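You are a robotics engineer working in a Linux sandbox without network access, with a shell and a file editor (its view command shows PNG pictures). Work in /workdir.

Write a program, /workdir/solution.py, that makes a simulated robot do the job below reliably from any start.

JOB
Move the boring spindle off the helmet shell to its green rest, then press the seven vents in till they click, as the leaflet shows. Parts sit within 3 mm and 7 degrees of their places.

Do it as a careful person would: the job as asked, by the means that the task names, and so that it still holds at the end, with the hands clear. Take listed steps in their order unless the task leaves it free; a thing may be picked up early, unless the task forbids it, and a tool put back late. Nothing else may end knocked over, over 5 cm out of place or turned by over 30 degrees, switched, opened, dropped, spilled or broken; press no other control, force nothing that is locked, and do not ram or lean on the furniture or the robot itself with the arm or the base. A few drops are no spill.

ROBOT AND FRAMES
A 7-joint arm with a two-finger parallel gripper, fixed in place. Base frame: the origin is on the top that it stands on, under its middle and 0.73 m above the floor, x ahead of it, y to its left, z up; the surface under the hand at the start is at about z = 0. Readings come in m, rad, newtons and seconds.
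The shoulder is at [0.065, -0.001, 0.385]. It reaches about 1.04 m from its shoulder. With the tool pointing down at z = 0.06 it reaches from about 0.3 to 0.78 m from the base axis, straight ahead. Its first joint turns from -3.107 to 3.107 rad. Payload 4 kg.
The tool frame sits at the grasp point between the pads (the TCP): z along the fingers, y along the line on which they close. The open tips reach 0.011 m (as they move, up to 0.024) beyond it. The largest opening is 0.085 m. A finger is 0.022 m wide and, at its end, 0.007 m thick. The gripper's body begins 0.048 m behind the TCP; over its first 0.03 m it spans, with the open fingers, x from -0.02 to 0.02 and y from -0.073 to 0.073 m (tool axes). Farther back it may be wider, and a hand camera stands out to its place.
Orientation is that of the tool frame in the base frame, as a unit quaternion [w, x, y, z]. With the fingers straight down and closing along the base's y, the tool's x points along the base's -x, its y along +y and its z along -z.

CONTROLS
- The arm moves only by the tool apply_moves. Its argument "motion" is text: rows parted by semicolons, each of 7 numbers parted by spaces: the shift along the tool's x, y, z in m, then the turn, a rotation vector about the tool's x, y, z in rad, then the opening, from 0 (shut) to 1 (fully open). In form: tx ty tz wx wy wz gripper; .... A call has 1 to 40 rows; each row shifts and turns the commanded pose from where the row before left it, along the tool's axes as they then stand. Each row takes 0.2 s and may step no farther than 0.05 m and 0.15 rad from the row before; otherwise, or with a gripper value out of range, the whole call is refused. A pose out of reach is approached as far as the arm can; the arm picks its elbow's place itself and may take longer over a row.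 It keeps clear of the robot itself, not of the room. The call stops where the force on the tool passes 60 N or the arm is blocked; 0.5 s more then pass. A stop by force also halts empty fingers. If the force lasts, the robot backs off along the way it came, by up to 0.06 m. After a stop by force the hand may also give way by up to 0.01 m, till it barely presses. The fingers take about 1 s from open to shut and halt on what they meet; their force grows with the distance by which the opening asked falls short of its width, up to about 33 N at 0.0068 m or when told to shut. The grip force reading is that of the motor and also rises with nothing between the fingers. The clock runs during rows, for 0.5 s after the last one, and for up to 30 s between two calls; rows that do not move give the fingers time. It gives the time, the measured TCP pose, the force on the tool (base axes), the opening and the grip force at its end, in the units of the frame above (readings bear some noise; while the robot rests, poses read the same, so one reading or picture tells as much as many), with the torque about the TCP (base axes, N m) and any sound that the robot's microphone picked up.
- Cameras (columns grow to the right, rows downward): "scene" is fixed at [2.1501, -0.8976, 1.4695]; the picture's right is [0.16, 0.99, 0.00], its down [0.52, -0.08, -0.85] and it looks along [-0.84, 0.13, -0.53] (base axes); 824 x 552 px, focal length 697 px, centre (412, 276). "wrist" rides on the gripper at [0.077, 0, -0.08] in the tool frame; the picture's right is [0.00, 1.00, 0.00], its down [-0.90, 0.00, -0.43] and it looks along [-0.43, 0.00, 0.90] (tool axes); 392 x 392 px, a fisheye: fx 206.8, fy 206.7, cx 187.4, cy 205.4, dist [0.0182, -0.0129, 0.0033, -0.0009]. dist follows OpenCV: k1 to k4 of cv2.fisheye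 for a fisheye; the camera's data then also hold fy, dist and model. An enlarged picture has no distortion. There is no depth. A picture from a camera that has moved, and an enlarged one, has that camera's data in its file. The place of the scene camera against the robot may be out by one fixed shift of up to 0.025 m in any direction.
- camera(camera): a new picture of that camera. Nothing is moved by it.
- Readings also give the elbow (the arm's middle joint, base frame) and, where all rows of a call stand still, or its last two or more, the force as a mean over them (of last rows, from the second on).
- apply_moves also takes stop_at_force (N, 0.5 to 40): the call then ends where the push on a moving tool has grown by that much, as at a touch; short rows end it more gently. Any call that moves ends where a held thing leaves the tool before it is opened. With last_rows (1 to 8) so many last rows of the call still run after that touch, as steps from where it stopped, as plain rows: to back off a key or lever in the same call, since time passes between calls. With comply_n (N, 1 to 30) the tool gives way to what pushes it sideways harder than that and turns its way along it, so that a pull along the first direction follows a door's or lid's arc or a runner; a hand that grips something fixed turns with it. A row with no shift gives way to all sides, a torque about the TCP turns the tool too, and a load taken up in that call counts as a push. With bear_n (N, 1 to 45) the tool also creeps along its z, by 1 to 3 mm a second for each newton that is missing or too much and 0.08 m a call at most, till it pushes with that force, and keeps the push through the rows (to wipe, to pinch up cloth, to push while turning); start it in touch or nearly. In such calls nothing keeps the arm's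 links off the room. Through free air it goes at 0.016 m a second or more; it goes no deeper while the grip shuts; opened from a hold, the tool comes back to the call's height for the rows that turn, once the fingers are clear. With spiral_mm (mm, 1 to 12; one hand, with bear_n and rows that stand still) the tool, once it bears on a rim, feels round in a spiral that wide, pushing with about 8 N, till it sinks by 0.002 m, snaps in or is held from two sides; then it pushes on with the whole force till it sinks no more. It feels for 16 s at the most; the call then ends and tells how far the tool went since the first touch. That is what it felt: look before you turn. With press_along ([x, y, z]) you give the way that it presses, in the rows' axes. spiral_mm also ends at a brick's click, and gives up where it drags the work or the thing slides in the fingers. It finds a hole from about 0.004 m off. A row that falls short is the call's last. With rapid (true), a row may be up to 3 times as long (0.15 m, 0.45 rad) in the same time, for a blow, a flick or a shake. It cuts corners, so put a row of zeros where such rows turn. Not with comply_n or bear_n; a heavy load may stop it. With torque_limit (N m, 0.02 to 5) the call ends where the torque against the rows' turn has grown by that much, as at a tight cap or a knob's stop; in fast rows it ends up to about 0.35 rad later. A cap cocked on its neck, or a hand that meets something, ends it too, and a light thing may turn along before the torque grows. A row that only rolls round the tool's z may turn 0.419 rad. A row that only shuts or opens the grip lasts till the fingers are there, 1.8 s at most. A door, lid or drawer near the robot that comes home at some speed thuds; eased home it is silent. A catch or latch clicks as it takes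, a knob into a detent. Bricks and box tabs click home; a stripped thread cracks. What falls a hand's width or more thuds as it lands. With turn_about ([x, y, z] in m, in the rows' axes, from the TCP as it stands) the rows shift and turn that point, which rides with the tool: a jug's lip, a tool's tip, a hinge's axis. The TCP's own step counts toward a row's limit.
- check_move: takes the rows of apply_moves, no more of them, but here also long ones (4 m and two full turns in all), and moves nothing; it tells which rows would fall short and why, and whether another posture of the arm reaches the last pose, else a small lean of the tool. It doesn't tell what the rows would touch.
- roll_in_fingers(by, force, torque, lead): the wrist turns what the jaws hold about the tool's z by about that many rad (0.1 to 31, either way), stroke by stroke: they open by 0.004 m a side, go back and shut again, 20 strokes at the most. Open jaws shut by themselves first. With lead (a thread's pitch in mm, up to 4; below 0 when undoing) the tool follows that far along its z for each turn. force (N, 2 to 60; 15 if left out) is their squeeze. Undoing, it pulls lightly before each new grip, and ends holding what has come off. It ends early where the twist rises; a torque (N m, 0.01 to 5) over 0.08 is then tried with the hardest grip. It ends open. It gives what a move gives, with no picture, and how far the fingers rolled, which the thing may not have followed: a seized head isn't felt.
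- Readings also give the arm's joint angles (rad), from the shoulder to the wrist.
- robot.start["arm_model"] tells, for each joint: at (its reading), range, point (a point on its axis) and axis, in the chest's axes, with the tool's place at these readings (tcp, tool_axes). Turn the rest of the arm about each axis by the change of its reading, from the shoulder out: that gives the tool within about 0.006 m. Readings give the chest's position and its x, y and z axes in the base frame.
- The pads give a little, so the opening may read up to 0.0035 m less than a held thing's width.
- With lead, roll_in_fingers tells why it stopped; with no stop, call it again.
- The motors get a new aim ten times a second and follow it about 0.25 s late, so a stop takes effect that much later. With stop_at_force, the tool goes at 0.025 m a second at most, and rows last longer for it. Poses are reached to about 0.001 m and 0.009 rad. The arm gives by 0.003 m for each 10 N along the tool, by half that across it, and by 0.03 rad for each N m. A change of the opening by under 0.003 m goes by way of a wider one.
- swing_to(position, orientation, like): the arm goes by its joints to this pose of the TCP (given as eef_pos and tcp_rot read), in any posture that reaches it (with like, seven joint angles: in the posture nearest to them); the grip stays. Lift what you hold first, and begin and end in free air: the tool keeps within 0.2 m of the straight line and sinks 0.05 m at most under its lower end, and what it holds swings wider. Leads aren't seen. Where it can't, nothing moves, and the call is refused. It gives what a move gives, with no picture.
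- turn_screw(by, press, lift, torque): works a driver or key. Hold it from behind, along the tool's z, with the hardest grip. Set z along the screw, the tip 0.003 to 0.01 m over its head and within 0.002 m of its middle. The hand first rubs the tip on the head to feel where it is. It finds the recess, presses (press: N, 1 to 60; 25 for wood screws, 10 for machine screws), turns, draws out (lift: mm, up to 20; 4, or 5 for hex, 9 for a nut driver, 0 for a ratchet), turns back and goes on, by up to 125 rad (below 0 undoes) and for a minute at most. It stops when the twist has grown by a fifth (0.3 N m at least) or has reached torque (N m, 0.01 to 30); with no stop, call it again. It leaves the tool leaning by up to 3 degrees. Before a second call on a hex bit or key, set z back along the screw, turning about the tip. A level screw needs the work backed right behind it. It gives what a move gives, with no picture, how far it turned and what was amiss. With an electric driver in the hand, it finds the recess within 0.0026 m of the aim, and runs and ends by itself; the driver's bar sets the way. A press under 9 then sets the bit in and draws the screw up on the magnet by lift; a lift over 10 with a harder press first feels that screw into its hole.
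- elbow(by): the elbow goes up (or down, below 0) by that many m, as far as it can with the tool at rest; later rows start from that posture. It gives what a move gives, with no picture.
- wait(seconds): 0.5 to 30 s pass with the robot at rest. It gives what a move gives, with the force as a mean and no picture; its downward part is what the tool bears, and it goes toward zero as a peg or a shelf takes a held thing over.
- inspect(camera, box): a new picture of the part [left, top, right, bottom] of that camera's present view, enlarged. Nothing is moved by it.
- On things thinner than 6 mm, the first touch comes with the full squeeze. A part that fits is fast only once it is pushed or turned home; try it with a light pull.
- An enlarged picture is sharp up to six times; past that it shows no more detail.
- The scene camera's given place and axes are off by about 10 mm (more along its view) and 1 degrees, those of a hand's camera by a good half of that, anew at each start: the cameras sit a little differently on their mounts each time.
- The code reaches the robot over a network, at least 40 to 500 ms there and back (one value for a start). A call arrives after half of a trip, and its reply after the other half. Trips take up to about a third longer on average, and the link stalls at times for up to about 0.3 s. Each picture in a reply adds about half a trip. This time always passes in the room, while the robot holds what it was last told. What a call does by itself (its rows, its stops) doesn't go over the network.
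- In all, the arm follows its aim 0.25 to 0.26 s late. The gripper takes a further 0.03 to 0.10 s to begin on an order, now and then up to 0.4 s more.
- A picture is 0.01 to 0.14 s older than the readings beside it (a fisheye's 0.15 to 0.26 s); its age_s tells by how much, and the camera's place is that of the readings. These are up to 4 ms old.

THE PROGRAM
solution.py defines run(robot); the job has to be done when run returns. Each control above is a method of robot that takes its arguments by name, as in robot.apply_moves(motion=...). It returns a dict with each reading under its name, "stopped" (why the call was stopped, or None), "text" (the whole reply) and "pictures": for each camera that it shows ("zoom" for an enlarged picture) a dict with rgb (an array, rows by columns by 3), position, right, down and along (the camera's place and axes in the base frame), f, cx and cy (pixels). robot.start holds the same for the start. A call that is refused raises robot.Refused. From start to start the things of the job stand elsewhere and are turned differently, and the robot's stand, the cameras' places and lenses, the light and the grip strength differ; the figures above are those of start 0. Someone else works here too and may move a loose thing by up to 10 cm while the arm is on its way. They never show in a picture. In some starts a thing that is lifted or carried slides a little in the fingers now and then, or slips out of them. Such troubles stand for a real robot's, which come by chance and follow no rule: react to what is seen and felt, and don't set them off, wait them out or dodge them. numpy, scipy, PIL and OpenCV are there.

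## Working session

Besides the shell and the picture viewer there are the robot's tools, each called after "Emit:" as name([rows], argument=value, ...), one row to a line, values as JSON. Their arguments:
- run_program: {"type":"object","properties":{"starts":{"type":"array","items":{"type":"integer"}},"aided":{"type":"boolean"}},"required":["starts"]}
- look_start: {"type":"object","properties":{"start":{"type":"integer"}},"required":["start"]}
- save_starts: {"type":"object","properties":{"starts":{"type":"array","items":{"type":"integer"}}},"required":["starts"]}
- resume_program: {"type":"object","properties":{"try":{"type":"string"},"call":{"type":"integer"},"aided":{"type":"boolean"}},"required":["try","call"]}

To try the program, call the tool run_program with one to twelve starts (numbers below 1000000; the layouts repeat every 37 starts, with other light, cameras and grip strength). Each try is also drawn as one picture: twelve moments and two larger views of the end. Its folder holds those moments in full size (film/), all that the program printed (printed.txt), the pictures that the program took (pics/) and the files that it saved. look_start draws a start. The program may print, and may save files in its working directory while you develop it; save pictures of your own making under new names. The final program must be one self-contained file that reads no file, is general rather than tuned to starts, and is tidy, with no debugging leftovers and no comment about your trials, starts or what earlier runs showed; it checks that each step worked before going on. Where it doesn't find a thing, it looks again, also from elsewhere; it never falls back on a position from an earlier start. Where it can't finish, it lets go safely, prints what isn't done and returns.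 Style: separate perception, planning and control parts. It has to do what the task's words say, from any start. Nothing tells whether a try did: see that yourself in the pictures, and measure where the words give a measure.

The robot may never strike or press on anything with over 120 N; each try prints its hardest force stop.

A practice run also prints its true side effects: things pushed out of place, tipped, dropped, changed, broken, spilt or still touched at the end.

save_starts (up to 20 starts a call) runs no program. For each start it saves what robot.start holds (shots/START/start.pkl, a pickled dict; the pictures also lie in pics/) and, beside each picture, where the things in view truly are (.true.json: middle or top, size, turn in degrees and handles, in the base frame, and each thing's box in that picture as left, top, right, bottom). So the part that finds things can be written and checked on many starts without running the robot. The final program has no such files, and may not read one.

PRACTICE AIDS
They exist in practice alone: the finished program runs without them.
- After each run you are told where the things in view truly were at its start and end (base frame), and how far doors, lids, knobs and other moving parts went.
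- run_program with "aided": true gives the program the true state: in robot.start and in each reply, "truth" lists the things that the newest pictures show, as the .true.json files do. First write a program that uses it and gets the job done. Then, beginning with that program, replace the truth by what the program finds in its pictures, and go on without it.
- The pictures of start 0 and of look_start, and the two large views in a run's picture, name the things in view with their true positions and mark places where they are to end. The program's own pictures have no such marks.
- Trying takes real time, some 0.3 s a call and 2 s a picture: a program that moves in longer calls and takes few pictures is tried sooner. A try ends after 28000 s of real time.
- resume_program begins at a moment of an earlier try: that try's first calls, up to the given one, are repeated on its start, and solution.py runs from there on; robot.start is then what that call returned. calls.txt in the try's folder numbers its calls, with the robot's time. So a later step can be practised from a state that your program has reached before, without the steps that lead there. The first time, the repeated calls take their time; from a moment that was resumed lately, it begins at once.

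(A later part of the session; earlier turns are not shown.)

```bash
cd /workdir; cat src/30_control.py; sed -n 1,270p src/40_job.py
```

```text
# ======================================================================================
# Control
# ======================================================================================


class Setback(Exception):
    """A step did not work out; it may be tried again."""


class DeadEnd(Exception):
    """A step did not work out, and trying it again would not help."""


class Arm:
    """Moves, grips and takes pictures, and keeps track of the commanded pose (`aim`)."""

    def __init__(self, robot):
        self.robot, self.reply = robot, robot.start
        self.lens = robot.start["pictures"]["wrist"]
        self.aim, self.opening = self.tool, FULL_OPENING
        self.mount, self.still, self.heard = np.zeros(6), True, ""

    @property
    def tool(self):
        turned = Rotation.from_quat(np.roll(self.reply["tcp_rot"], -1))
        return Frame(np.array(self.reply["eef_pos"], float), turned.as_matrix())

    @property
    def posture(self):
        return posture_at(self.tool, np.array(self.reply["joint angles"], float))

    @property
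    def width(self):
        return self.reply["gripper_width"]

    @property
    def holding(self):
        return self.opening == 0 and self.width > 0.009

    @property
    def clicked(self):
        return "snap" in self.heard or "click" in self.heard

    def _note(self, reply, goal):
        """Take in a move's reply; whether the move got to its goal."""
        self.reply, self.still = reply, False
        self.heard += reply["text"].partition("heard:")[2].partition("\n")[0]
        force = np.linalg.norm(reply["contact_force"])
        near = norm(self.tool.p - goal.p) <= 0.004 + 0.0007 * force
        square = np.trace(goal.R.T @ self.tool.R) >= 1 + 2 * np.cos(0.05 + 0.002 * force)
        self.aim = goal if near and square and not reply["stopped"] else self.tool
        log(f"   move {goal.p} miss {(self.tool.p - goal.p) * 1000} F {reply['contact_force']} w {self.width} q {reply['joint angles']} t {reply['time_s']}", (reply["stopped"] or "")[:60], *[h.split("\n")[0] for h in reply["text"].split("heard:")[1:]])  #dbg
        return self.aim is goal

    def _rows(self, start, goal, step):
        shift, twist = goal.p - start.p, Rotation.from_matrix(start.R.T @ goal.R).as_rotvec()
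        count = int(np.clip(np.ceil(max(norm(shift) / step, norm(twist) / 0.1)), 1, 40))
        return ";".join(" ".join(f"{value:.6f}" for value in (
            *(shift / count @ start.R @ turn(twist * k / count)), *(twist / count),
            self.opening / FULL_OPENING)) for k in range(count))

    def line(self, goal, step=0.025, **options):
        """Move straight to the goal, `step` m to a row; whether it got there."""
        return self.path([(goal, step)], **options)

    def path(self, legs, **options):
        """Move along straight legs, each a goal and its m to a row; whether it got to the end."""
        poses = [self.aim] + [goal for goal, _ in legs]
        rows = ";".join(self._rows(start, *leg) for start, leg in zip(poses, legs))
        return self._note(self.robot.apply_moves(motion=rows, **options), poses[-1])

    def can_reach(self, goal):
        reply = self.robot.check_move(motion=self._rows(self.aim, goal, 0.025))
        return not reply.get("would fall short")

    def swing(self, start, goal):
        """Move by the joints from one posture to another; whether it got there. A swing that
        bulges or is refused is made in halves, and a short refused one as a straight line."""
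        way = tool_at(np.linspace(start, goal, 9))
        end, middle = tool_at(goal), (start + goal) / 2
        bulge = norm(np.cross(way.p - way.p[0], unit(end.p - way.p[0]))).max()

        def astray():
            return np.abs(self.reply["joint angles"] - goal).max()

        if bulge < 0.12 and way.p[:, 2].min() > way.p[[0, -1], 2].min() - 0.025:
            try:
                reply = self.robot.swing_to(
                    position=end.p.tolist(), like=goal.tolist(),
                    orientation=np.roll(Rotation.from_matrix(end.R).as_quat(), 1).tolist())
                log("   like", goal, "off", np.abs(np.array(reply["joint angles"]) - goal).max())  #dbg
                return self._note(reply, end) and astray() < 0.5
            except self.robot.Refused:
                log("   refused", goal, __import__("sys").exc_info()[1])  #dbg
                if np.abs(goal - start).max() < 0.3:
                    return (self.can_reach(end) and self.line(end, stop_at_force=10)
                            and astray() < 0.2)
        return self.swing(start, middle) and self.swing(middle, goal)

    def grip(self, opening):
        if opening != self.opening:
            self.opening, aim = opening, self.aim
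            self.line(aim)
            self.aim = self.aim if self.reply["stopped"] else aim

    def feel_in(self, direction, force):
        """Feel round for the hole that a held thing has just missed, and push it in."""
        rows = ";".join([self._rows(self.aim, self.aim, 1)] * 5)
        reply = self.robot.apply_moves(motion=rows, bear_n=force, spiral_mm=4,
                                       press_along=(direction @ self.aim.R).tolist())
        log("   spiral:", reply["text"].partition("first touch")[2][:30])  #dbg
        self._note(reply, self.aim)
        self.aim = self.tool

    def pause(self, seconds):
        self.reply, self.still = self.robot.wait(seconds=seconds), True

    def look(self):
        if not self.still:
            self.pause(0.5)
        return Picture(self.robot.camera(camera="wrist")["pictures"]["wrist"], self.mount)

    def overview(self):
        return Picture(self.robot.camera(camera="scene")["pictures"]["scene"])

    def lens_now(self):
        """The wide picture's geometry at the present pose."""
        axes = self.tool.R @ CAMERA.R
        return Picture(dict(self.lens, position=self.tool.out(CAMERA.p), right=axes[:, 0],
                            down=axes[:, 1], along=axes[:, 2]), self.mount)

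    def zoom(self, point, half):
        """An enlarged picture that reaches `half` m to each side of the point."""
        if not self.still:
            self.pause(0.5)
        lens = self.lens_now()
        size = np.array(lens.rgb.shape[1::-1])
        half = np.clip(half / lens.pixel_size(point), 30, 130)
        middle = np.clip(lens.project(point), half, size - half)
        box = np.r_[middle - half, middle + half].astype(int).tolist()
        return Picture(self.robot.inspect(camera="wrist", box=box)["pictures"]["zoom"], self.mount)


# ======================================================================================
# The job
# ======================================================================================


class Job:
    """The steps of the job. `held` is what is in the fingers (tool frame), `failed` the grips
    that did not work, and `unsettled` tells that the jig may have been nudged."""

    def __init__(self, robot):
        self.robot, self.arm = robot, Arm(robot)
        self.survey = self.world = self.rack_holes = None
        self.held = self.lost_at = None
        self.failed, self.unsettled = [], False
        self.chance = np.random.default_rng(0)
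        self.left = ["spindle to its rest"] + [f"{collar.colour} vent" for collar in COLLARS]

    def do(self):
        """The steps in the leaflet's order; `left` keeps those that are not done yet."""
        self.attempt(self.locate_jig, 2)
        self.attempt(self.calibrate_camera, 3)
        self.attempt(self.park_spindle, 10)
        self.left.pop(0)
        self.attempt(self.note_vents, 3)
        for number in range(len(COLLARS)):
            seating, self.failed = seating_costs(self.world, self.survey.seat(number)), []
            self.attempt(lambda: self.fit_vent(number, seating), 30)
            self.world.seated.append(self.survey.seat(number))
            self.left.pop(0)

    def attempt(self, step, times):
        """Repeat a step until it reports that it is done."""
        reason = "it did not work out"
        for _ in range(times):
            try:
                if step():
                    return
            except Setback as setback:
                log("SETBACK", setback)  #dbg
                reason = setback
                if self.held and not self.arm.holding:
                    self.note_loss()
        raise Setback(reason)

    def note_loss(self):
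        """What was held has fallen: get the hand out of its way and let it come to rest."""
        arm = self.arm
        if isinstance(self.held, Spindle):
            self.world.spindle, self.unsettled = replace(self.held.out_of(arm.tool), score=0), True
        self.held, self.lost_at = None, arm.tool.p * [1, 1, 0]
        arm.line(arm.aim.shifted(0.05 * UP))
        arm.grip(WIDE)
        arm.pause(2)

    def check_grip(self):
        if self.held and not self.arm.holding:
            raise Setback("what was held slipped out of the fingers")

    def balls(self):
        """The hand and its load, in the tool frame."""
        vent = [(0, 0, PAD_TIP, 0.018)]
        load = spindle_balls(self.held) if isinstance(self.held, Spindle) else vent
        return np.r_[hand_balls(max(self.arm.opening, self.arm.width)), load]

    def travel(self, options):
        """Go to the entry of the first of the stations that can be reached, and return it."""
        arm = self.arm
        for station in islice(varied(options), 12):
            now, before = arm.posture, arm.reply
            near = norm(arm.aim.p - station.entry.p) < 0.03
            if near and np.abs(now - station.posture).max() < 0.25:
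                there = arm.line(station.entry)
            else:
                there = self.follow(plan_route(self.world, now, station.posture, self.balls(),
                                               bool(self.held), self.chance))
            self.check_grip()
            if arm.reply is not before and arm.reply["stopped"]:
                raise Setback("the arm was stopped on its way")
            no_approach = np.allclose(station.pose.p, station.entry.p)
            if there and (no_approach or arm.can_reach(station.pose)):
                return station
        raise Setback("there was no free way to go")

    def follow(self, route):
        """Swing from posture to posture; whether the arm got to the last."""
        log("  route", route and len(route) - 1, route and self.held and np.round(self.world.jig.local(fingertips(tool_at(np.array(route)))), 2).tolist())  #dbg
        for start, goal in zip(route, route[1:]):
            self.check_grip()
            if not self.arm.swing(start, goal):
                return False
        return bool(route)

    def view_from(self, eye, yaws, costs=0.0):
        """Put the camera at the eye, or failing that near it."""
        shifts = np.r_[[(0, 0, 0)], 0.06 * spokes(UP, 6), 0.13 * spokes(UP, 6), [0.06 * UP]]
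        self.travel(vantages(self.world, self.arm.posture, eye + shifts, yaws,
                             costs + 25 * norm(shifts)[:, None]))

    def in_view(self, points):
        eye = self.arm.tool.out(CAMERA.p)
        return (self.world.in_sight(eye, points)
                & clear_of_hand(self.arm.tool, max(self.arm.opening, self.arm.width), points))

    # ---- finding the jig ----

    def locate_jig(self):
        """Find the jig roughly, and again from right over it; look round if it is not in view."""
        pictures, arm = self.robot.start["pictures"], self.arm
        jig = find_jig(Picture(pictures["wrist"])) or find_jig(Picture(pictures["scene"]))
        for k in range(8):
            if jig:
                self.world = world_at_first(jig)
                aside = 0.05 * min(k, 1) * spokes(UP, 8)[k]
                self.view_from(jig.out([0.08, -0.03, 0.56] + aside), circle(8))
            else:
                raised = arm.aim.shifted(UP * max(0.0, 0.52 - arm.aim.p[2]))
                arm.line(Frame(raised.p, turn(UP * (1.2, 1.2, -2.4, -1.2, -1.2)[k % 5]) @ raised.R))
            seen = find_jig(arm.look())
            if seen and jig:
                self.survey = Survey(seen, np.zeros(6), np.zeros((len(MARKS), 2)))
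                self.world = world_at_first(seen)
                return True
            jig = jig or seen or find_jig(arm.overview())
        raise Setback("the jig with the spindle and the rest was not found")

    def view_marks(self, eyes, usable):
        """Pictures of the usable marks from the eyes (jig frame), the hand turned anew for each."""
        arm, views, used = self.arm, [], []
        marks = np.array([disc.centre for disc, _ in self.survey.discs()])
        groups = np.split(np.arange(len(marks)), np.cumsum([len(COLLARS) - 1, len(RACKS[0])]))
        for eye in eyes:
            yaws = circle(16)
            self.view_from(self.survey.jig.out(eye), yaws,
                           sum(4 * np.exp(-wrap(yaws - yaw) ** 2 / 0.8) for yaw in used))
            used.append(np.arctan2(-arm.aim.R[1, 0], -arm.aim.R[0, 0]))
            eye, unhidden = arm.tool.out(CAMERA.p), usable & self.in_view(marks + 0.012 * UP)
            for group in groups:
                rays = unit(marks[group[unhidden[group]]] - eye)
                if len(rays):
                    half = angle(rays, rays.mean(0)).max() * 0.35 + 0.04
                    views.append((arm.zoom(eye + unit(rays.mean(0)) * 0.35, half).data, unhidden))
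        return views

    def calibrate_camera(self):
        """Look at the jig from four sides and fit its place and the camera's mounting error."""
        self.arm.grip(FULL_OPENING)
        views = self.view_marks([(0.2, -0.06, 0.48), (0.02, -0.13, 0.48), (-0.17, -0.02, 0.48),
                                 (0.07, 0.1, 0.48)], True)
        keep("calib", (self.survey, views))  #dbg
        survey, misses = calibrate(self.survey, views, UNKNOWN)
        log("calibrated", survey.jig.p, np.degrees(np.arctan2(survey.jig.R[1, 0], survey.jig.R[0, 0])), survey.mount, survey.offsets.ravel(), len(misses), np.median(misses), np.mean(misses < 0.001))  #dbg
        log("collars", np.array([c.within(survey.jig).centre for c in survey.collars()[1:]]).ravel() * 1000, "truth", true_thing("spindle"))  #dbg
        if np.sum(misses < 0.001) < 14 or np.median(misses) > 0.001:
            self.locate_jig()
            raise Setback("the camera could not be calibrated on the jig")
        self.survey, self.world = survey, world_at_first(survey.jig)
        self.arm.mount = survey.mount + CLOSE_UP
        self.rack_holes = np.array([disc.centre for disc, radius in survey.discs()
                                    if radius == RACK_HOLE_RADIUS])
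        return True

    def resurvey(self):
        """Sight the open collars and the rest anew, in case the jig has been nudged."""
        usable = np.array([radius != RACK_HOLE_RADIUS for _, radius in self.survey.discs()])
        usable[:max(0, len(self.world.seated) - 1)] = False
        views = self.view_marks([(0.13, -0.08, 0.46), (0.1, 0.03, 0.48)], usable)
        survey, misses = calibrate(self.survey, views, NUDGED)
        log("resurvey", (survey.numbers() - self.survey.numbers())[:3] * 1000, misses * 1000)  #dbg
        if np.median(misses) < 0.002:
            self.survey = survey

    # ---- the spindle ----

    def park_spindle(self):
        """One round of getting the spindle onto its rest; whether it stands there."""
        arm, world = self.arm, self.world
        if not self.held:
            if not world.spindle.score:
                world.spindle = self.find_spindle()
            if self.unsettled:
                self.resurvey()
                self.note_vents()
                self.unsettled = False
            if stands_on(world.spindle, self.survey.rest()):
                return True
            self.pick_spindle()
        self.lift_spindle()
        options = rest_stations(world, arm.posture, self.held, self.survey.rest())
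        if options:
            self.travel(options)
            self.seat_spindle()
        else:
            self.lay_spindle_down()
        return False

    def find_spindle(self):
        """Look from several sides, first where it was last, till the spindle's pose is sure."""
        arm, cap, eyes, views = self.arm, self.world.spindle.cap, [], []
        for _ in range(8):
            height = max(0.2, 0.44 - cap[2])
            self.travel(vantages_round(self.world, arm.posture, cap, height, eyes[-3:]))
            eyes.append(arm.tool.out(CAMERA.p))
            seen = find_cap(arm.look(), cap, self.survey.jig)
            if seen is None:
                seen = find_cap(arm.overview(), cap, self.survey.jig)
                anywhere = self.survey.jig.out([*self.chance.uniform(-0.2, 0.2, 2), 0])
                cap = anywhere if seen is None else seen
                continue
            cap = seen
            view = CapView(arm.zoom(cap, 0.15), cap)
            if view.shows_cap:
                views.append(view)
            for count in range(min(len(views), 3), 1, -1):
                spindle = fit_spindle(views[-count:])
                log("spindle", round(spindle.score, 2), spindle.out(0.061 * UP), np.degrees(angle(spindle.R[:, 2], UP)), spindle.R[:, 2], true_thing("spindle"))  #dbg
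                if spindle.score > SURE:
                    return spindle
        raise Setback("the spindle was not found")

    def confirm_spindle(self):
        """Check in a picture from close by that the spindle is where it is thought to be."""
        spindle = self.world.spindle
        view = CapView(self.arm.zoom(spindle.centre, 0.09), spindle.centre)
        seen = settle_spindle([view], [spindle])
        log("confirm spindle", seen.score, seen.cap - spindle.cap, np.degrees(angle(seen.R[:, 2], spindle.R[:, 2])))  #dbg
        if not (seen.score > LIKELY and norm(seen.cap - spindle.cap) < 0.006):
            self.world.spindle = replace(spindle, score=0)
            raise Setback("the spindle has moved")

    def pick_spindle(self):
        """Grip the spindle, after a last look from close by."""
        arm, world, spindle = self.arm, self.world, self.world.spindle
        holds = resting_costs(world, self.survey.rest())
        station = self.travel(spindle_stations(world, arm.posture, spindle, holds, self.failed))
        arm.grip(station.opening)
        log("pick spindle", station.cost, spindle.within(station.pose).p, spindle.within(station.pose).R[:, 2], station.opening)  #dbg
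        self.confirm_spindle()
        if arm.line(station.pose, stop_at_force=6):
            arm.grip(0)
        if not (arm.holding and 0.034 < arm.width < 0.049):
            self.failed.append(station.pose)
            world.spindle = replace(spindle, score=0)
            arm.grip(station.opening)
            arm.line(station.entry)
            raise Setback("the grip on the spindle failed")
        self.held, world.spindle = spindle.within(station.pose), None

    def look_at_held_spindle(self):
        """Measure how the spindle sits in the fingers, and return where it is."""
        arm = self.arm
        self.check_grip()
        picture = arm.zoom(arm.tool.out(self.held.out(0.09 * UP)), 0.08)
        self.check_grip()
        seen = spindle_in_hand(picture, arm.tool, self.held)
        log("spindle in hand", round(seen.score, 2), seen.p * 1000, np.degrees(np.arcsin(seen.R[:2, 2])), "centre", seen.out_of(arm.tool).out(0.061 * UP), np.degrees(angle(seen.out_of(arm.tool).R[:, 2], UP)), true_thing("spindle"), arm.reply["ft_torque"])  #dbg
        if seen.score > LIKELY:
            self.held = seen
        return self.held.out_of(arm.tool)

    def lift_spindle(self):
        """Lift the spindle till a picture shows that it hangs clear of everything."""
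        arm = self.arm

        def shift():
            balls = self.balls()
            return way_out(self.world, np.c_[arm.tool.out(balls[:, :3]), balls[:, 3]])

        for _ in range(4):
            if shift().any():
                arm.line(arm.aim.shifted(shift() + 0.008 * UP), 0.008, stop_at_force=16)
```

```bash
cd /workdir; sed -n 270,601p src/40_job.py
```

```text
                arm.line(arm.aim.shifted(shift() + 0.008 * UP), 0.008, stop_at_force=16)
            self.look_at_held_spindle()
            if not shift().any():
                return
        self.failed.append(arm.aim)
        self.release_spindle()
        raise Setback("the spindle could not be lifted clear")

    def seat_spindle(self):
        """Lower the bit into the rest's hole, and let go once the flange is seen to be down."""
        arm, rest = self.arm, self.survey.rest()
        spindle = self.look_at_held_spindle()
        for offset in np.r_[[(0, 0, 0)], 0.002 * spokes(UP, 5)]:
            for _ in range(4):
                upright = Frame(rest + offset, turn_onto(spindle.R[:, 2], UP) @ spindle.R)
                goal, before = tool_holding(self.held, upright), self.held
                if not arm.line(goal.shifted(UP * (SPINDLE_BIT + 0.01)), 0.01):
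                    raise Setback("the spindle could not be brought over its rest")
                spindle = self.look_at_held_spindle()
                if norm(self.held.p - before.p) < 0.0015:
                    break
            arm.line(goal.shifted(-0.012 * UP), 0.003, stop_at_force=7)
            if stands_on(self.look_at_held_spindle(), rest):
                return self.release_spindle()
            arm.line(arm.aim.shifted(UP * (SPINDLE_BIT + 0.01)), 0.005)
            spindle = self.look_at_held_spindle()
        raise Setback("the spindle did not enter its rest")

    def lay_spindle_down(self):
        arm = self.arm
        holds = resting_costs(self.world, self.survey.rest())
        station = self.travel(lay_down_stations(self.world, arm.posture, self.held, holds))
        arm.line(station.pose.shifted(-0.025 * UP), 0.003, stop_at_force=8)
        self.check_grip()
        self.release_spindle()

    def release_spindle(self):
        arm = self.arm
        self.world.spindle, self.held = self.held.out_of(arm.tool), None
        arm.grip(0.062)
        arm.line(arm.aim.backed(0.07), 0.012)
        self.confirm_spindle()

    # ---- finding vents ----

    def scan(self, picture, cells):
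        """Note the vents that the picture shows at the cells, and return them."""
        world, found = self.world, []
        crowded, bolts = cells[world.beside_shell(cells)], world.jig.out(CLAMPS)
        for vent in find_vents(picture, cells, crowded, self.rack_holes, bolts):
            if vent.score < SURE and picture.pixel_size(vent.centre) > 0.00045:
                vent = fit_vent(self.arm.zoom(vent.centre, 0.03), vent.centre, ALL_AXES, 0.005)
            plain = vent.colour in ("red", "blue") and vent.score > LIKELY
            log("  saw", vent.colour, round(vent.score, 2), vent.centre, vent.axis, true_error(vent))  #dbg
            new = all(norm(vent.centre - other.centre) > 0.018 for other in found + world.seated)
            if new and (plain or vent.colour and vent.score > SURE):
                found.append(world.settled(vent, picture.camera.p))
        world.loose = found + [old for old in world.loose
                               if all(norm(old.centre - vent.centre) > 0.018 for vent in found)]
        return found

    def note_vents(self):
        self.arm.grip(WIDE)
        self.search(lambda: len(self.world.loose) >= len(COLLARS), self.survey.jig.p, 1)
        return True

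    def search(self, enough, near, rounds):
        """Look the table over, starting near a point, until `enough` is found."""
        arm, world = self.arm, self.world
        for k in range(rounds):
            cells = world.cells(steps(-0.58, 0.58, 0.02), steps(-0.34, 0.36, 0.02))
            if k == 0:
                cells = cells[np.all(np.abs(world.jig.local(cells)) < (0.43, 0.29, 0.05), 1)]
            visited = []
            for _ in range(12):
                cells = self.scan_from_here(cells, near, enough)
                if enough():
                    return
                weights = 1 / (1 + (norm(cells - near) / 0.25) ** 4)
                options = search_stations(world, arm.posture, cells, weights, visited)
                if not options:
                    break
                visited.append(self.travel(options).pose.out(CAMERA.p))

    def scan_from_here(self, cells, near, enough):
        """Scan the cells that are in good view, tile by tile; returns the others."""
        eye = self.arm.tool.out(CAMERA.p)
        good = self.in_view(cells) & (angle(eye - cells, UP) < 0.7) & (norm(eye - cells) < 0.56)
        unseen, least = np.ones(len(cells), bool), min(6, max(1, good.sum() // 2))
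        while not enough():
            points = cells[good & unseen]
            counts = (norm(points[:, None] - points) < 0.1).sum(1)
            if not len(points) or counts.max() < least:
                break
            picture = self.arm.zoom(points[np.argmax(counts / (1 + norm(points - near)))], 0.115)
            shown = good & picture.shows(cells, 0.016)
            if not (shown & unseen).any():
                break
            log("  tile", cells[shown].mean(0), (shown & unseen).sum(), "of", unseen.sum())  #dbg
            self.scan(picture, cells[shown])
            unseen &= ~shown
        return cells[unseen]

    # ---- handling vents ----

    def fit_vent(self, number, seating):
        """One round of getting a vent into its seat; whether it is in."""
        if self.unsettled:
            self.resurvey()
            self.unsettled = False
        seat = self.survey.seat(number)
        if not self.held:
            self.pick(*self.choose(seat.colour, seating), seating)
        if insertable(self.held) and seat_stations(self.world, None, self.held, seat):
            return self.insert(seat)
        self.put_down(seating)
        return False

    def choose(self, colour, seating):
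        """The vent of that colour that is best to grip, and the ways to grip it."""
        arm, world = self.arm, self.world

        def known():
            return [vent for vent in world.loose if vent.colour == colour]

        if not known():
            self.search(known, self.survey.jig.p if self.lost_at is None else self.lost_at, 3)
        if not known():
            raise DeadEnd(f"no {colour} vent was found")
        for anyhow in (False, True):
            ways = [grasp_stations(world, arm.posture, vent, seating, self.failed, anyhow)
                    for vent in known()]
            choices = [choice for choice in zip(known(), ways) if choice[1]]
            if choices:
                return min(choices, key=lambda choice: choice[1][0].cost)
        self.nudge(known()[-1], seating)
        raise Setback(f"the {colour} vent lies where it cannot be gripped")

    def nudge(self, vent, seating):
        """Push a vent towards a better place if the fingers get at it, and look at it anew."""
        arm, world = self.arm, self.world
        options = nudge_stations(world, arm.posture, vent, seating, self.failed)
        if options:
            arm.grip(0)
            station = self.travel(options)
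            log("nudge", station.cost, world.jig.local(vent.centre), (station.pose.p - station.entry.p) @ world.jig.R, station.pose.R[:, 2] @ world.jig.R)  #dbg
            self.failed.append(station.pose)
            arm.line(station.pose, 0.004, stop_at_force=5)
            arm.line(arm.aim.backed(0.04), 0.01, stop_at_force=8)
        self.travel(vantages_round(world, arm.posture, vent.centre, 0.27, [arm.tool.out(CAMERA.p)]))
        arm.grip(WIDE)
        self.look_again(vent)

    def pick(self, vent, options, seating):
        """Grip the vent, after a last look from close by, and lift it."""
        arm, world = self.arm, self.world
        for fresh in (False, True, True, True):
            seen_from = arm.aim
            station = self.travel(options)
            log("pick", vent.colour, vent.centre, vent.axis, "cost", station.cost, "held", vent.within(station.pose).centre, vent.within(station.pose).axis, station.opening, "J", world.jig.local(vent.centre))  #dbg
            arm.grip(station.opening)
            if fresh and norm(seen_from.p - station.entry.p) < 0.04:
                break
            self.failed.append(station.pose)
            vent = self.look_again(vent)
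            self.failed.pop()
            options = grasp_stations(world, arm.posture, vent, seating, self.failed, True)
        arm.line(station.pose, 0.005, stop_at_force=7)
        if norm(arm.tool.p - station.pose.p) < 0.005:
            arm.grip(0)
        if not (arm.holding and arm.width < 0.031):
            self.failed.append(station.pose)
            arm.grip(station.opening)
            arm.line(station.entry)
            raise Setback("the grip on the vent failed")
        self.held = vent.within(arm.aim)
        world.loose.remove(vent)
        lifted = arm.aim.shifted(0.011 * UP)
        arm.path([(lifted, 0.006), (lifted.backed(0.018), 0.01)])
        self.look_in_hand()

    def look_again(self, vent):
        """The vent as it now lies, seen from close by."""
        world = self.world
        x, y, _ = world.jig.local(vent.centre)
        cells = world.cells(steps(x - 0.04, x + 0.04, 0.01), steps(y - 0.04, y + 0.04, 0.01))
        world.loose.remove(vent)
        picture = self.arm.zoom(vent.centre, 0.05)
        found = [seen for seen in self.scan(picture, cells[picture.shows(cells, 0.01)])
                 if seen.colour == vent.colour]
        if not found:
            self.lost_at = vent.centre
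            raise Setback("the vent has been moved")
        return min(found, key=lambda seen: norm(seen.centre - vent.centre))

    def look_in_hand(self, play=0.003):
        """Measure how the vent sits in the fingers; whether that is about as it was thought to."""
        arm, before = self.arm, self.held
        self.check_grip()
        picture = arm.zoom(arm.tool.out(before.centre), 0.024)
        self.check_grip()
        seen = vent_in_hand(picture, arm.tool, before)
        log("in hand", round(seen.score, 2), seen.centre, seen.axis, "expected", self.held.centre, self.held.axis, true_error(seen.out_of(arm.tool), arm.tool))  #dbg
        if seen.score > (LIKELY + SURE) / 2:
            self.held = seen
        slid, swung = norm(before.centre - self.held.centre), angle(before.axis, self.held.axis)
        return slid < play and swung < 0.15

    def insert(self, seat):
        """Bring the held vent to its hole, push it home and let go; whether it is in."""
        arm = self.arm
        self.travel(sheltered_stations(self.world, arm.posture, self.held, seat))
        if not self.look_in_hand():
            return False
        goal = tool_for(self.held, seat, arm.aim.R)

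        def over(gap):
            return goal.shifted(gap * seat.axis)

        def short(pose):
            return (pose.p - goal.p) @ seat.axis

        def push(depth, force):
            way = -(short(arm.aim) + depth) * seat.axis
            arm.line(arm.aim.shifted(way), 0.001, stop_at_force=force)
            log("pushed", short(arm.tool), arm.heard)  #dbg

        def stuck():
            return arm.holding and not arm.clicked

        arm.heard = ""
        arm.path([(over(HOVER), 0.035), (over(STEM_LENGTH + 0.005), 0.016),
                  (over(STEM_LENGTH - 0.002), 0.0025)])
        log("mouth", (arm.tool.p - goal.p) @ axes_along(seat.axis) * 1000, arm.reply["contact_force"])  #dbg
        if stuck():
            arm.line(goal, 0.0015, stop_at_force=7)
        if stuck() and short(arm.tool) > STEM_LENGTH - 0.0015:
            arm.feel_in(-seat.axis, 12)
        if arm.holding:
            push(0.008, 18)
        if stuck() and short(arm.tool) < STEM_LENGTH / 2:
            push(0.016, 12)
        if stuck() and short(arm.tool) > STEM_LENGTH / 2:
            arm.line(over(0.03), 0.005)
            if arm.holding:
                self.unsettled = True
                raise Setback("the vent did not enter its hole")
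        if arm.holding:
            arm.line(arm.tool)
            arm.grip(RELEASED)
        self.held = None
        arm.line(over(0.05))
        arm.grip(WIDE)
        return self.check_seat(seat)

    def check_seat(self, seat):
        """Whether the vent is home; one that stands proud is pressed with the fingertips."""
        arm = self.arm
        for _ in range(3):
            seen = fit_vent(arm.zoom(seat.centre, 0.03), seat.centre, [seat.axis], 0.008)
            proud = (seen.centre - seat.centre) @ seat.axis
            log("SEAT", round(seen.score, 2), seen.colour, (seen.centre - seat.centre) @ self.survey.jig.R * 1000, "proud", proud, "tilt", np.degrees(angle(seen.axis, seat.axis)), seen.within(self.survey.jig).centre, seen.within(self.survey.jig).axis, arm.heard[:8], true_error(seat, self.survey.jig))  #dbg
            if not arm.clicked and (seen.score < LIKELY or seen.colour != seat.colour):
                self.lost_at = seat.centre * [1, 1, 0]
                return False
            if arm.clicked and (proud < 0.004 or seen.score < LIKELY):
                return True
            self.press(seat)
        return proud < 0.002

    def press(self, seat):
        """Press on the vent in that seat with the shut fingers."""
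        arm = self.arm
        arm.grip(0)
        tips = [Part(FINGERS_ALONG * (PAD_TIP + HEAD_HALF), -FINGERS_ALONG)]
        for lean in (0.35, -0.35):
            axis = np.array([np.sin(lean), 0, -np.cos(lean)])
            tips.append(Part(PAD_CORNERS[int(lean < 0)] - axis * HEAD_HALF, axis))
        station = self.travel(option for tip in tips
                              for option in seat_stations(self.world, arm.posture, tip, seat)[:3])
        arm.line(station.pose.shifted(-0.009 * seat.axis), 0.0015, stop_at_force=24)
        arm.line(station.entry.shifted(0.015 * seat.axis))
        arm.grip(WIDE)

    def put_down(self, seating):
        """Stand or lay the held vent in a free place, to grip it anew."""
        arm = self.arm
        station = self.travel(put_down_stations(self.world, arm.posture, self.held, seating))
        target = self.held.out_of(station.pose)
        log("put down", target.centre, target.axis)  #dbg
        if not self.look_in_hand(0.008):
            return
        goal = tool_for(self.held, target, arm.aim.R)
        arm.line(goal.shifted(0.006 * UP), 0.008)
        arm.line(goal.shifted(-0.003 * UP), 0.001, stop_at_force=3)
        arm.grip(WIDE)
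        self.held = None
        self.world.loose.append(target)
        arm.line(arm.aim.backed(0.055), 0.012)

    def withdraw(self):
        """Put whatever is held down, in a free place if there is one, and lift the hand clear."""
        arm = self.arm

        def let_go():
            if isinstance(self.held, Spindle):
                self.lift_spindle()
                self.lay_spindle_down()
            elif self.held:
                self.put_down(np.zeros(len(LEANS)))
            return not self.held

        try:
            self.attempt(let_go, 3)
        except Setback:
            arm.line(arm.aim.shifted(-arm.aim.p[2] * UP), 0.01, stop_at_force=5)
            arm.grip(arm.width + 0.015)
        arm.line(arm.aim.shifted(0.06 * UP), stop_at_force=10)


def run(robot):
    """Do the job, or as much of it as can be done, and end with the hand empty and clear."""
    job = Job(robot)
    try:
        job.do()
        print("Done: the spindle is on its rest and the seven vents have clicked in.")
    except (Setback, DeadEnd, robot.Refused) as trouble:
        print(f"Stopped, as {trouble}. Not done: {', '.join(job.left)}.")
    try:
        job.withdraw()
    except robot.Refused as trouble:
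        print(f"The hand is not clear, as {trouble}.")
```

```bash
cd /workdir; python tools/build.py /tmp/probe.py; python -c "import solution"; cat src/12_vent.py
```

```text
2400 lines
def hidden_by_cylinder(points, eye, radius, low, high):
    """Whether a cylinder on the z axis lies between the points and the eye."""
    ray = eye - points
    rise = np.where(np.abs(ray[:, 2]) < 1e-9, 1e-9, ray[:, 2])
    t0, t1 = np.sort([(low - points[:, 2]) / rise, (high - points[:, 2]) / rise], axis=0)
    t0 = np.maximum(t0, 0)
    t = np.clip(-dot(points[:, :2], ray[:, :2]) / (dot(ray[:, :2], ray[:, :2]) + 1e-12), t0, t1)
    return (t1 > t0) & (norm(points[:, :2] + ray[:, :2] * t[:, None]) < radius)


def vent_outline():
    """Points on the vent's circular edges in its own frame: their tangents, the normals of
    the two faces that meet there, and how clearly each edge shows."""
    profile = np.r_[[(0, VENT_PROFILE[0, 1])], VENT_PROFILE, [(0, HEAD_HALF)]]
    faces = unit(np.diff(profile, axis=0))[:, ::-1] * [1, -1]
    edges = [(*corner, faces[i], faces[i + 1], 1.0) for i, corner in enumerate(VENT_PROFILE)]
    edges[2] = (*VENT_PROFILE[2], faces[3], faces[3], 0.3)
    edges += [(r, HEAD_HALF, faces[-1], faces[-1], 1.0) for r in VENT_TARGET_RINGS]
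    parts = []
    for r, h, face_a, face_b, weight in edges:
        out = spokes(UP, int(r * 5000))
        parts.append((out * r + UP * h, np.cross(UP, out), out * face_a[0] + UP * face_a[1],
                      out * face_b[0] + UP * face_b[1], np.full(len(out), weight)))
    return [np.concatenate(column) for column in zip(*parts)]


VENT_OUTLINE = vent_outline()


class Vent(Part):
    """A vent whose edges can be fitted to a picture."""

    def moved(self, change):
        return replace(self.shifted(change[:3]), axis=turn(change[3:]) @ self.axis)

    def edges(self, eye):
        """Points, tangents and weights of the edges that are seen from the eye."""
        frame = Frame(self.centre, axes_along(self.axis))
        eye = frame.local(eye)
        points, tangents, face_a, face_b, weights = VENT_OUTLINE
        sight = unit(eye - points)
        seen = np.maximum(dot(sight, face_a), dot(sight, face_b)) > 0.03
        points, tangents, weights = points[seen], tangents[seen], weights[seen]
        for (radius, low), (_, high) in (VENT_PROFILE[1:3], VENT_PROFILE[3:5]):
            if norm(eye[:2]) > 2 * radius:
                graze = np.arccos(radius / norm(eye[:2]))
                for bearing in np.arctan2(eye[1], eye[0]) + np.array([graze, -graze]):
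                    side = grid([radius * np.cos(bearing)], [radius * np.sin(bearing)],
                                np.linspace(low, high, 10)[1:-1])
                    points, tangents = np.r_[points, side], np.r_[tangents, np.tile(UP, (8, 1))]
                    weights = np.r_[weights, np.ones(8)]
        on_stem = (norm(points[:, :2]) < STEM_RADIUS + 1e-4) & (points[:, 2] < 0)
        seen = ~(on_stem & hidden_by_cylinder(points, eye, HEAD_RADIUS, 1e-4 - HEAD_HALF, 0.005))
        seen &= ~hidden_by_cylinder(points, eye, STEM_RADIUS - 2e-4, VENT_PROFILE[1, 1], -HEAD_HALF)
        return frame.out(points[seen]), tangents[seen] @ frame.R.T, weights[seen]


class EdgeMap:
    """The strength and direction of the colour edges of a patch."""

    def __init__(self, patch, blur, spread):
        self.patch = patch
        image = cv2.GaussianBlur(np.log(patch.rgb + 30), (0, 0), blur)
        gx, gy = (cv2.Sobel(image, cv2.CV_32F, *order, scale=0.125) for order in ((1, 0), (0, 1)))
        tensor = np.dstack([dot(gx, gx) - dot(gy, gy), 2 * dot(gx, gy), dot(gx, gx) + dot(gy, gy)])
        self.tensor = cv2.GaussianBlur(tensor, (0, 0), 0.5)
        floor = max(0.02 ** 2, 4 * np.median(self.tensor[..., 2]))
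        self.direction = cv2.GaussianBlur(self.tensor[..., :2] / (self.tensor[..., 2:] + floor),
                                          (0, 0), spread)

    def outline(self, thing):
        """A thing's edges in the patch: points, pixels, normals, doubled normals, weights."""
        points, tangents, weights = thing.edges(self.patch.camera.p)
        pixels = self.patch.project(points)
        along = self.patch.project(points + tangents * 1e-4) - pixels
        normals = unit(along)[:, ::-1] * [1, -1]
        doubled = np.c_[normals[:, 0] ** 2 - normals[:, 1] ** 2, 2 * normals[:, 0] * normals[:, 1]]
        weights = weights * norm(along)
        return points, pixels, normals, doubled, weights / weights.sum()

    def score(self, thing):
        """From 0 (chance) to 1: how well the picture's edges follow the thing's, in the
        direction in which they do so least."""
        _, pixels, normals, doubled, weights = self.outline(thing)
        support = sum(sample(self.direction[..., k], pixels) * doubled[:, k] for k in (0, 1))
        shares = weights[:, None] * (normals @ spokes(UP, 12)[:6, :2].T) ** 4
        return float(np.min(support @ shares / (shares.sum(0) + 1e-9)))

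    def slide(self, vent, reach):
        """The vent shifted across the view, by `reach` at most, to where it fits best."""
        _, pixels, _, doubled, weights = self.outline(vent)
        step = self.patch.pixel_size(vent.centre)
        n = int(reach / step)
        pixels = np.round(pixels).astype(int)
        low, size = pixels.min(0), np.ptp(pixels, axis=0) + 1
        template = np.zeros((size[1], size[0], 2), np.float32)
        np.add.at(template, tuple((pixels - low).T[::-1]), doubled * weights[:, None])
        window = cv2.warpAffine(self.direction, np.c_[np.eye(2), n - low], size + 2 * n)
        _, score, _, peak = cv2.minMaxLoc(cv2.matchTemplate(window, template, cv2.TM_CCORR))
        shift = self.patch.camera.R[:, :2] @ (np.array(peak) - n) * step
        return replace(vent, centre=vent.centre + shift, score=score)

    def enclosure(self, step):
        """For each pixel, how fully edges surround it at about a vent's radius."""
        strength = np.sqrt(np.maximum(self.tensor[..., 2], 0))
        floor = max(0.012, 2.5 * np.median(strength))
        n, sides = int(0.017 / step), []
        for dx, dy, _ in spokes(UP, 12):
            energy = (self.tensor @ np.float32([dx * dx - dy * dy, 2 * dx * dy, 1])) / 2
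            ray = np.zeros((2 * n + 1, 2 * n + 1), np.uint8)
            for distance in np.arange(0.0085 / step, n):
                ray[round(n + dy * distance), round(n + dx * distance)] = 1
            sides.append(cv2.dilate(energy / (energy + floor ** 2), ray, borderValue=0))
        return cv2.GaussianBlur(np.sort(sides, axis=0)[:4].mean(0), (0, 0), 0.0015 / step)

    def pull(self, thing, reach, ways):
        """For each point on a thing's edges: how far off the nearest edge of the picture is
        (in pixels), how clear that is, and how far each way of moving the thing takes it there."""
        points, pixels, normals, doubled, weights = self.outline(thing)
        offsets = np.linspace(-reach, reach, 21)
        line = pixels[:, None] + normals[:, None] * offsets[:, None]
        strength = sum(sample(self.tensor[..., k], line) * doubled[:, k, None] for k in (0, 1))
        strength = np.sqrt(np.maximum(strength, 0))
        peaks = (strength[:, 1:-1] >= strength[:, :-2]) & (strength[:, 1:-1] > strength[:, 2:])
        merit = peaks * np.sqrt(strength[:, 1:-1]) * np.exp(-(offsets[1:-1] / reach) ** 2)
        best, rows = merit.argmax(1) + 1, np.arange(len(pixels))
        before, top, after = (strength[rows, best + k] for k in (-1, 0, 1))
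        found = peaks[rows, best - 1]
        bend = np.where(found, 2 * top - before - after, 1) + 1e-9
        moves = [way[:3] + np.cross(way[3:], points - thing.centre) for way in ways]
        slopes = [dot(self.patch.project(points + move * 1e-3) - pixels, normals) * 1e3
                  for move in moves]
        return (offsets[best] + 0.05 * reach * (after - before) / bend,
                weights * found * top ** 2 / (top ** 2 + 0.015 ** 2), np.transpose(slopes))


def settle(maps, thing, reaches, ways):
    """Draw a thing's edges onto the nearest ones of the edge maps. `ways` are the small shifts
    and turns that it may make, `reaches` how many pixels to look, round by round."""
    for reach in reaches:
        pulls = [edges.pull(thing, reach, ways) for edges in maps]
        miss, weights, slopes = map(np.concatenate, zip(*pulls))
        change = np.zeros(len(ways))
        for _ in range(4):
            trust = weights / (1 + ((miss - slopes @ change) / (0.3 * reach)) ** 2)
            normal = slopes.T @ (slopes * trust[:, None]) + 0.002 * np.eye(len(ways))
            change = np.linalg.solve(normal, slopes.T @ (miss * trust))
        thing = thing.moved(change @ ways)
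    return replace(thing, score=np.mean([edges.score(thing) for edges in maps]))


def best_of(things):
    return max(things, key=lambda thing: thing.score)


def fit_vent(picture, point, axes, reach):
    """The vent within `reach` of the point that fits the picture best, tried from these axes."""
    coarse = EdgeMap(picture.patch(point, 0.0005, reach + 0.024), 0.8, 0.9)
    rivals = []
    for vent in sorted((coarse.slide(Vent(point, axis), reach) for axis in axes),
                       key=lambda v: -v.score):
        if len(rivals) < 5 and all(angle(vent.axis, other.axis) > 0.3 for other in rivals):
            rivals.append(vent)
    step = np.clip(0.7 * picture.pixel_size(point), 0.00015, 0.0004)
    reaches = np.array([1.2, 1.0, 0.8, 0.6, 0.5, 0.4, 0.4]) * 1e-3 / step
    best = best_of(settle([EdgeMap(picture.patch(vent.centre, step, 0.025), 1.0, 0.6)], vent,
                          reaches, np.diag([0.001] * 3 + [0.1] * 3)) for vent in rivals)
    return replace(best, colour=vent_colour(picture, best))


def vent_colour(picture, vent):
    sight = unit(vent.centre - picture.camera.p)
    rings = np.multiply.outer(steps(0.003, 0.009, 0.002), spokes(sight, 16))
    rgb = picture.balanced(picture.colours(vent.centre + rings))
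    shares = {colour: has_colour(rgb, colour).mean() for colour in VENT_COLOURS}
    colour = max(shares, key=shares.get)
    return colour if shares[colour] > 0.5 else ""


ALL_AXES = directions(8)
SURE, LIKELY = 0.5, 0.3


def vent_in_hand(picture, tool, held):
    """How the vent sits in the fingers (tool frame), having slid or swung from `held`."""
    expected = held.out_of(tool)
    ways = np.zeros((4, 6))
    ways[:3, :3], ways[3, 3:] = 0.001 * tool.R.T, 0.1 * tool.R[:, 1]
    near = settle([EdgeMap(picture.patch(expected.centre, 0.00015, 0.025), 1.0, 0.6)], expected,
                  [10, 8, 7, 5, 4, 3, 3, 3], ways)
    swung = turn_about(tool.R[:, 1], steps(-0.3, 0.3, 0.15)) @ expected.axis
    seen = best_of([near, fit_vent(picture, expected.centre, swung, 0.004)])
    if seen.score < SURE:
        seen = best_of([seen, fit_vent(picture, expected.centre, ALL_AXES @ tool.R.T, 0.012)])
    return replace(seen.within(tool), colour=held.colour)


def enclosed_spots(picture, cells):
    """Spots of the picture that edges surround, best first: each as the points on its line of
    sight at the heights of the cells there."""
    step, middle = 0.0008, cells.mean(0)
    patch = picture.patch(middle, step, norm(cells - middle).max() + 0.04)
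    enclosure = EdgeMap(patch, 0.8, 0.9).enclosure(step)
    peaks = np.argwhere((enclosure == maximum_filter(enclosure, 25)) & (enclosure > 0.6))
    cell_pixels = patch.project(cells)
    for row, column in sorted(peaks.tolist(), key=lambda peak: -enclosure[tuple(peak)]):
        offsets = norm(cell_pixels - (column, row)) * step
        heights = cells[offsets < offsets.min() + 0.008, 2]
        heights = heights[np.unique(heights.round(2), return_index=True)[1]]
        points = [patch.on_plane((column, row), height) for height in heights]
        points = [p for p in points if norm(cells - p).min() < 0.02 and picture.shows(p, 0.012)]
        if points:
            yield points


def find_vents(picture, cells, crowded, holes, bolts):
    """What may be vents at the cells (places where a vent's head could be), best first. Crowded
    cells are all tried. Empty rack holes and bolts, which look much like a vent, are left out."""
    inside, outside = (np.median(picture.colours(holes[:, None] + r * spokes(UP, 12)).max(-1), 1)
                       for r in (0.005, 0.016))
    eye, decoys = picture.camera.p, np.r_[holes[inside < 0.55 * outside], bolts]

    def plausible(vent):
        decoy = angle(decoys - eye, vent.centre - eye).min() * norm(vent.centre - eye) < 0.012
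        return vent.colour and vent.score > LIKELY and not (decoy and vent.colour == "white")

    fits = (best_of(fit_vent(picture, point, ALL_AXES, 0.007) for point in points)
            for points in enclosed_spots(picture, cells))
    found = list(islice(filter(plausible, fits), 8))
    while len(crowded):
        found += filter(plausible, [fit_vent(picture, crowded[0], ALL_AXES, 0.022)])
        crowded = crowded[norm(crowded - crowded[0]) > 0.025]
    return sorted(found, key=lambda v: -v.score)
```

Emit:
run_program(starts=[87,91], aided=true)

```text
start 87: the program ran to its end; ended at 1081 s after 419 calls; force stops 0; side effects: vent3 on the floor; picture: runs/028_start87/film.png
truly, at the start (base frame, m): boring spindle middle [0.413, 0.277, 0.242], turned 0.0 degrees; red vent middle [0.416, 0.099, 0.011], turned 120.0 degrees; blue vent middle [0.705, 0.386, 0.021], turned 165.0 degrees; yellow vent middle [0.121, 0.256, 0.021], turned 108.0 degrees; yellow vent middle [0.767, 0.217, 0.021], turned -37.0 degrees; blue vent middle [0.223, 0.354, 0.021], turned -170.0 degrees; red vent middle [0.674, 0.181, 0.022], turned -18.0 degrees; white vent middle [0.457, 0.122, 0.021], turned 2.0 degrees; shell vent leaflet middle [0.09, 0.545, 0.133], turned 0.0 degrees
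truly, at the end (base frame, m): boring spindle middle [0.605, 0.363, 0.206], turned 2.0 degrees; red vent middle [0.416, 0.099, 0.011], turned 120.0 degrees; blue vent middle [0.708, 0.383, 0.021], turned 166.0 degrees; yellow vent middle [0.357, 0.245, 0.168], turned 80.0 degrees; blue vent middle [0.223, 0.354, 0.021], turned -170.0 degrees; red vent middle [0.674, 0.181, 0.022], turned -18.0 degrees; white vent middle [0.413, 0.277, 0.183], turned 151.0 degrees; helmet shell jig middle [0.448, 0.278, 0.095], turned 0.0 degrees; shell vent kit board middle [0.43, 0.273, 0.011], turned 0.0 degrees
calibrated [0.4134 0.277  0.    ] -0.047012840769038645
SETBACK planted 0.04 [ 0.2827 -0.4888 -0.8253]
SETBACK the white vent lies where it cannot be gripped
put down [0.5633 0.1919 0.0365] [-0.  0.  1.]
SETBACK planted 0.046 [ 0.1936 -0.5304 -0.8253]
SETBACK the yellow vent lies where it cannot be gripped
SETBACK the yellow vent lies where it cannot be gripped
SETBACK planted 0.046 [-0.2459  0.6739 -0.6967]
Stopped, as no yellow vent was found. Not done: yellow vent, blue vent, blue vent, red vent, red vent.

start 91: the program ran to its end; ended at 766 s after 476 calls; force stops 0; side effects: none; picture: runs/028_start91/film.png
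truly, at the start (base frame, m): boring spindle middle [0.453, 0.01, 0.242], turned -45.0 degrees; red vent middle [0.232, 0.25, 0.021], turned 90.0 degrees; blue vent middle [0.723, -0.203, 0.021], turned 161.0 degrees; yellow vent middle [0.532, 0.193, 0.011], turned -77.0 degrees; yellow vent middle [0.762, -0.145, 0.021], turned -97.0 degrees; blue vent middle [0.243, 0.188, 0.021], turned -168.0 degrees; red vent middle [0.707, -0.119, 0.021], turned -4.0 degrees; white vent middle [0.281, 0.283, 0.021], turned -178.0 degrees
truly, at the end (base frame, m): boring spindle middle [0.649, -0.065, 0.206], turned -45.0 degrees; red vent middle [0.467, -0.045, 0.168], turned 66.0 degrees; blue vent middle [0.49, 0.048, 0.168], turned 49.0 degrees; yellow vent middle [0.39, 0.027, 0.168], turned -50.0 degrees; yellow vent middle [0.436, 0.07, 0.168], turned -57.0 degrees; blue vent middle [0.416, -0.025, 0.169], turned 117.0 degrees; red vent middle [0.513, -0.006, 0.168], turned -34.0 degrees; white vent middle [0.453, 0.01, 0.183], turned -113.0 degrees; helmet shell jig middle [0.478, -0.014, 0.095], turned -45.0 degrees; shell vent kit board middle [0.462, -0.005, 0.011], turned -45.0 degrees
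calibrated [0.452  0.0108 0.    ] -45.00111088390965
SETBACK planted 0.046 [ 0.3695 -0.5277 -0.7648]
put down [ 0.551  -0.1377  0.0372] [-0.  0.  1.]
SETBACK planted 0.046 [-0.4493  0.6417 -0.6216]
SETBACK planted 0.04 [-0.5073  0.5072 -0.6967]
put down [ 0.551  -0.1731  0.0337] [-0.6988 -0.7038  0.1277]
put down [ 0.5156 -0.1731  0.0365] [-0.  0.  1.]
SETBACK planted 0.046 [ 0.4555 -0.4555 -0.7648]
put down [ 0.5333 -0.1554  0.0365] [-0. -0.  1.]
Done: the spindle is on its rest and the seven vents have clicked in.
```

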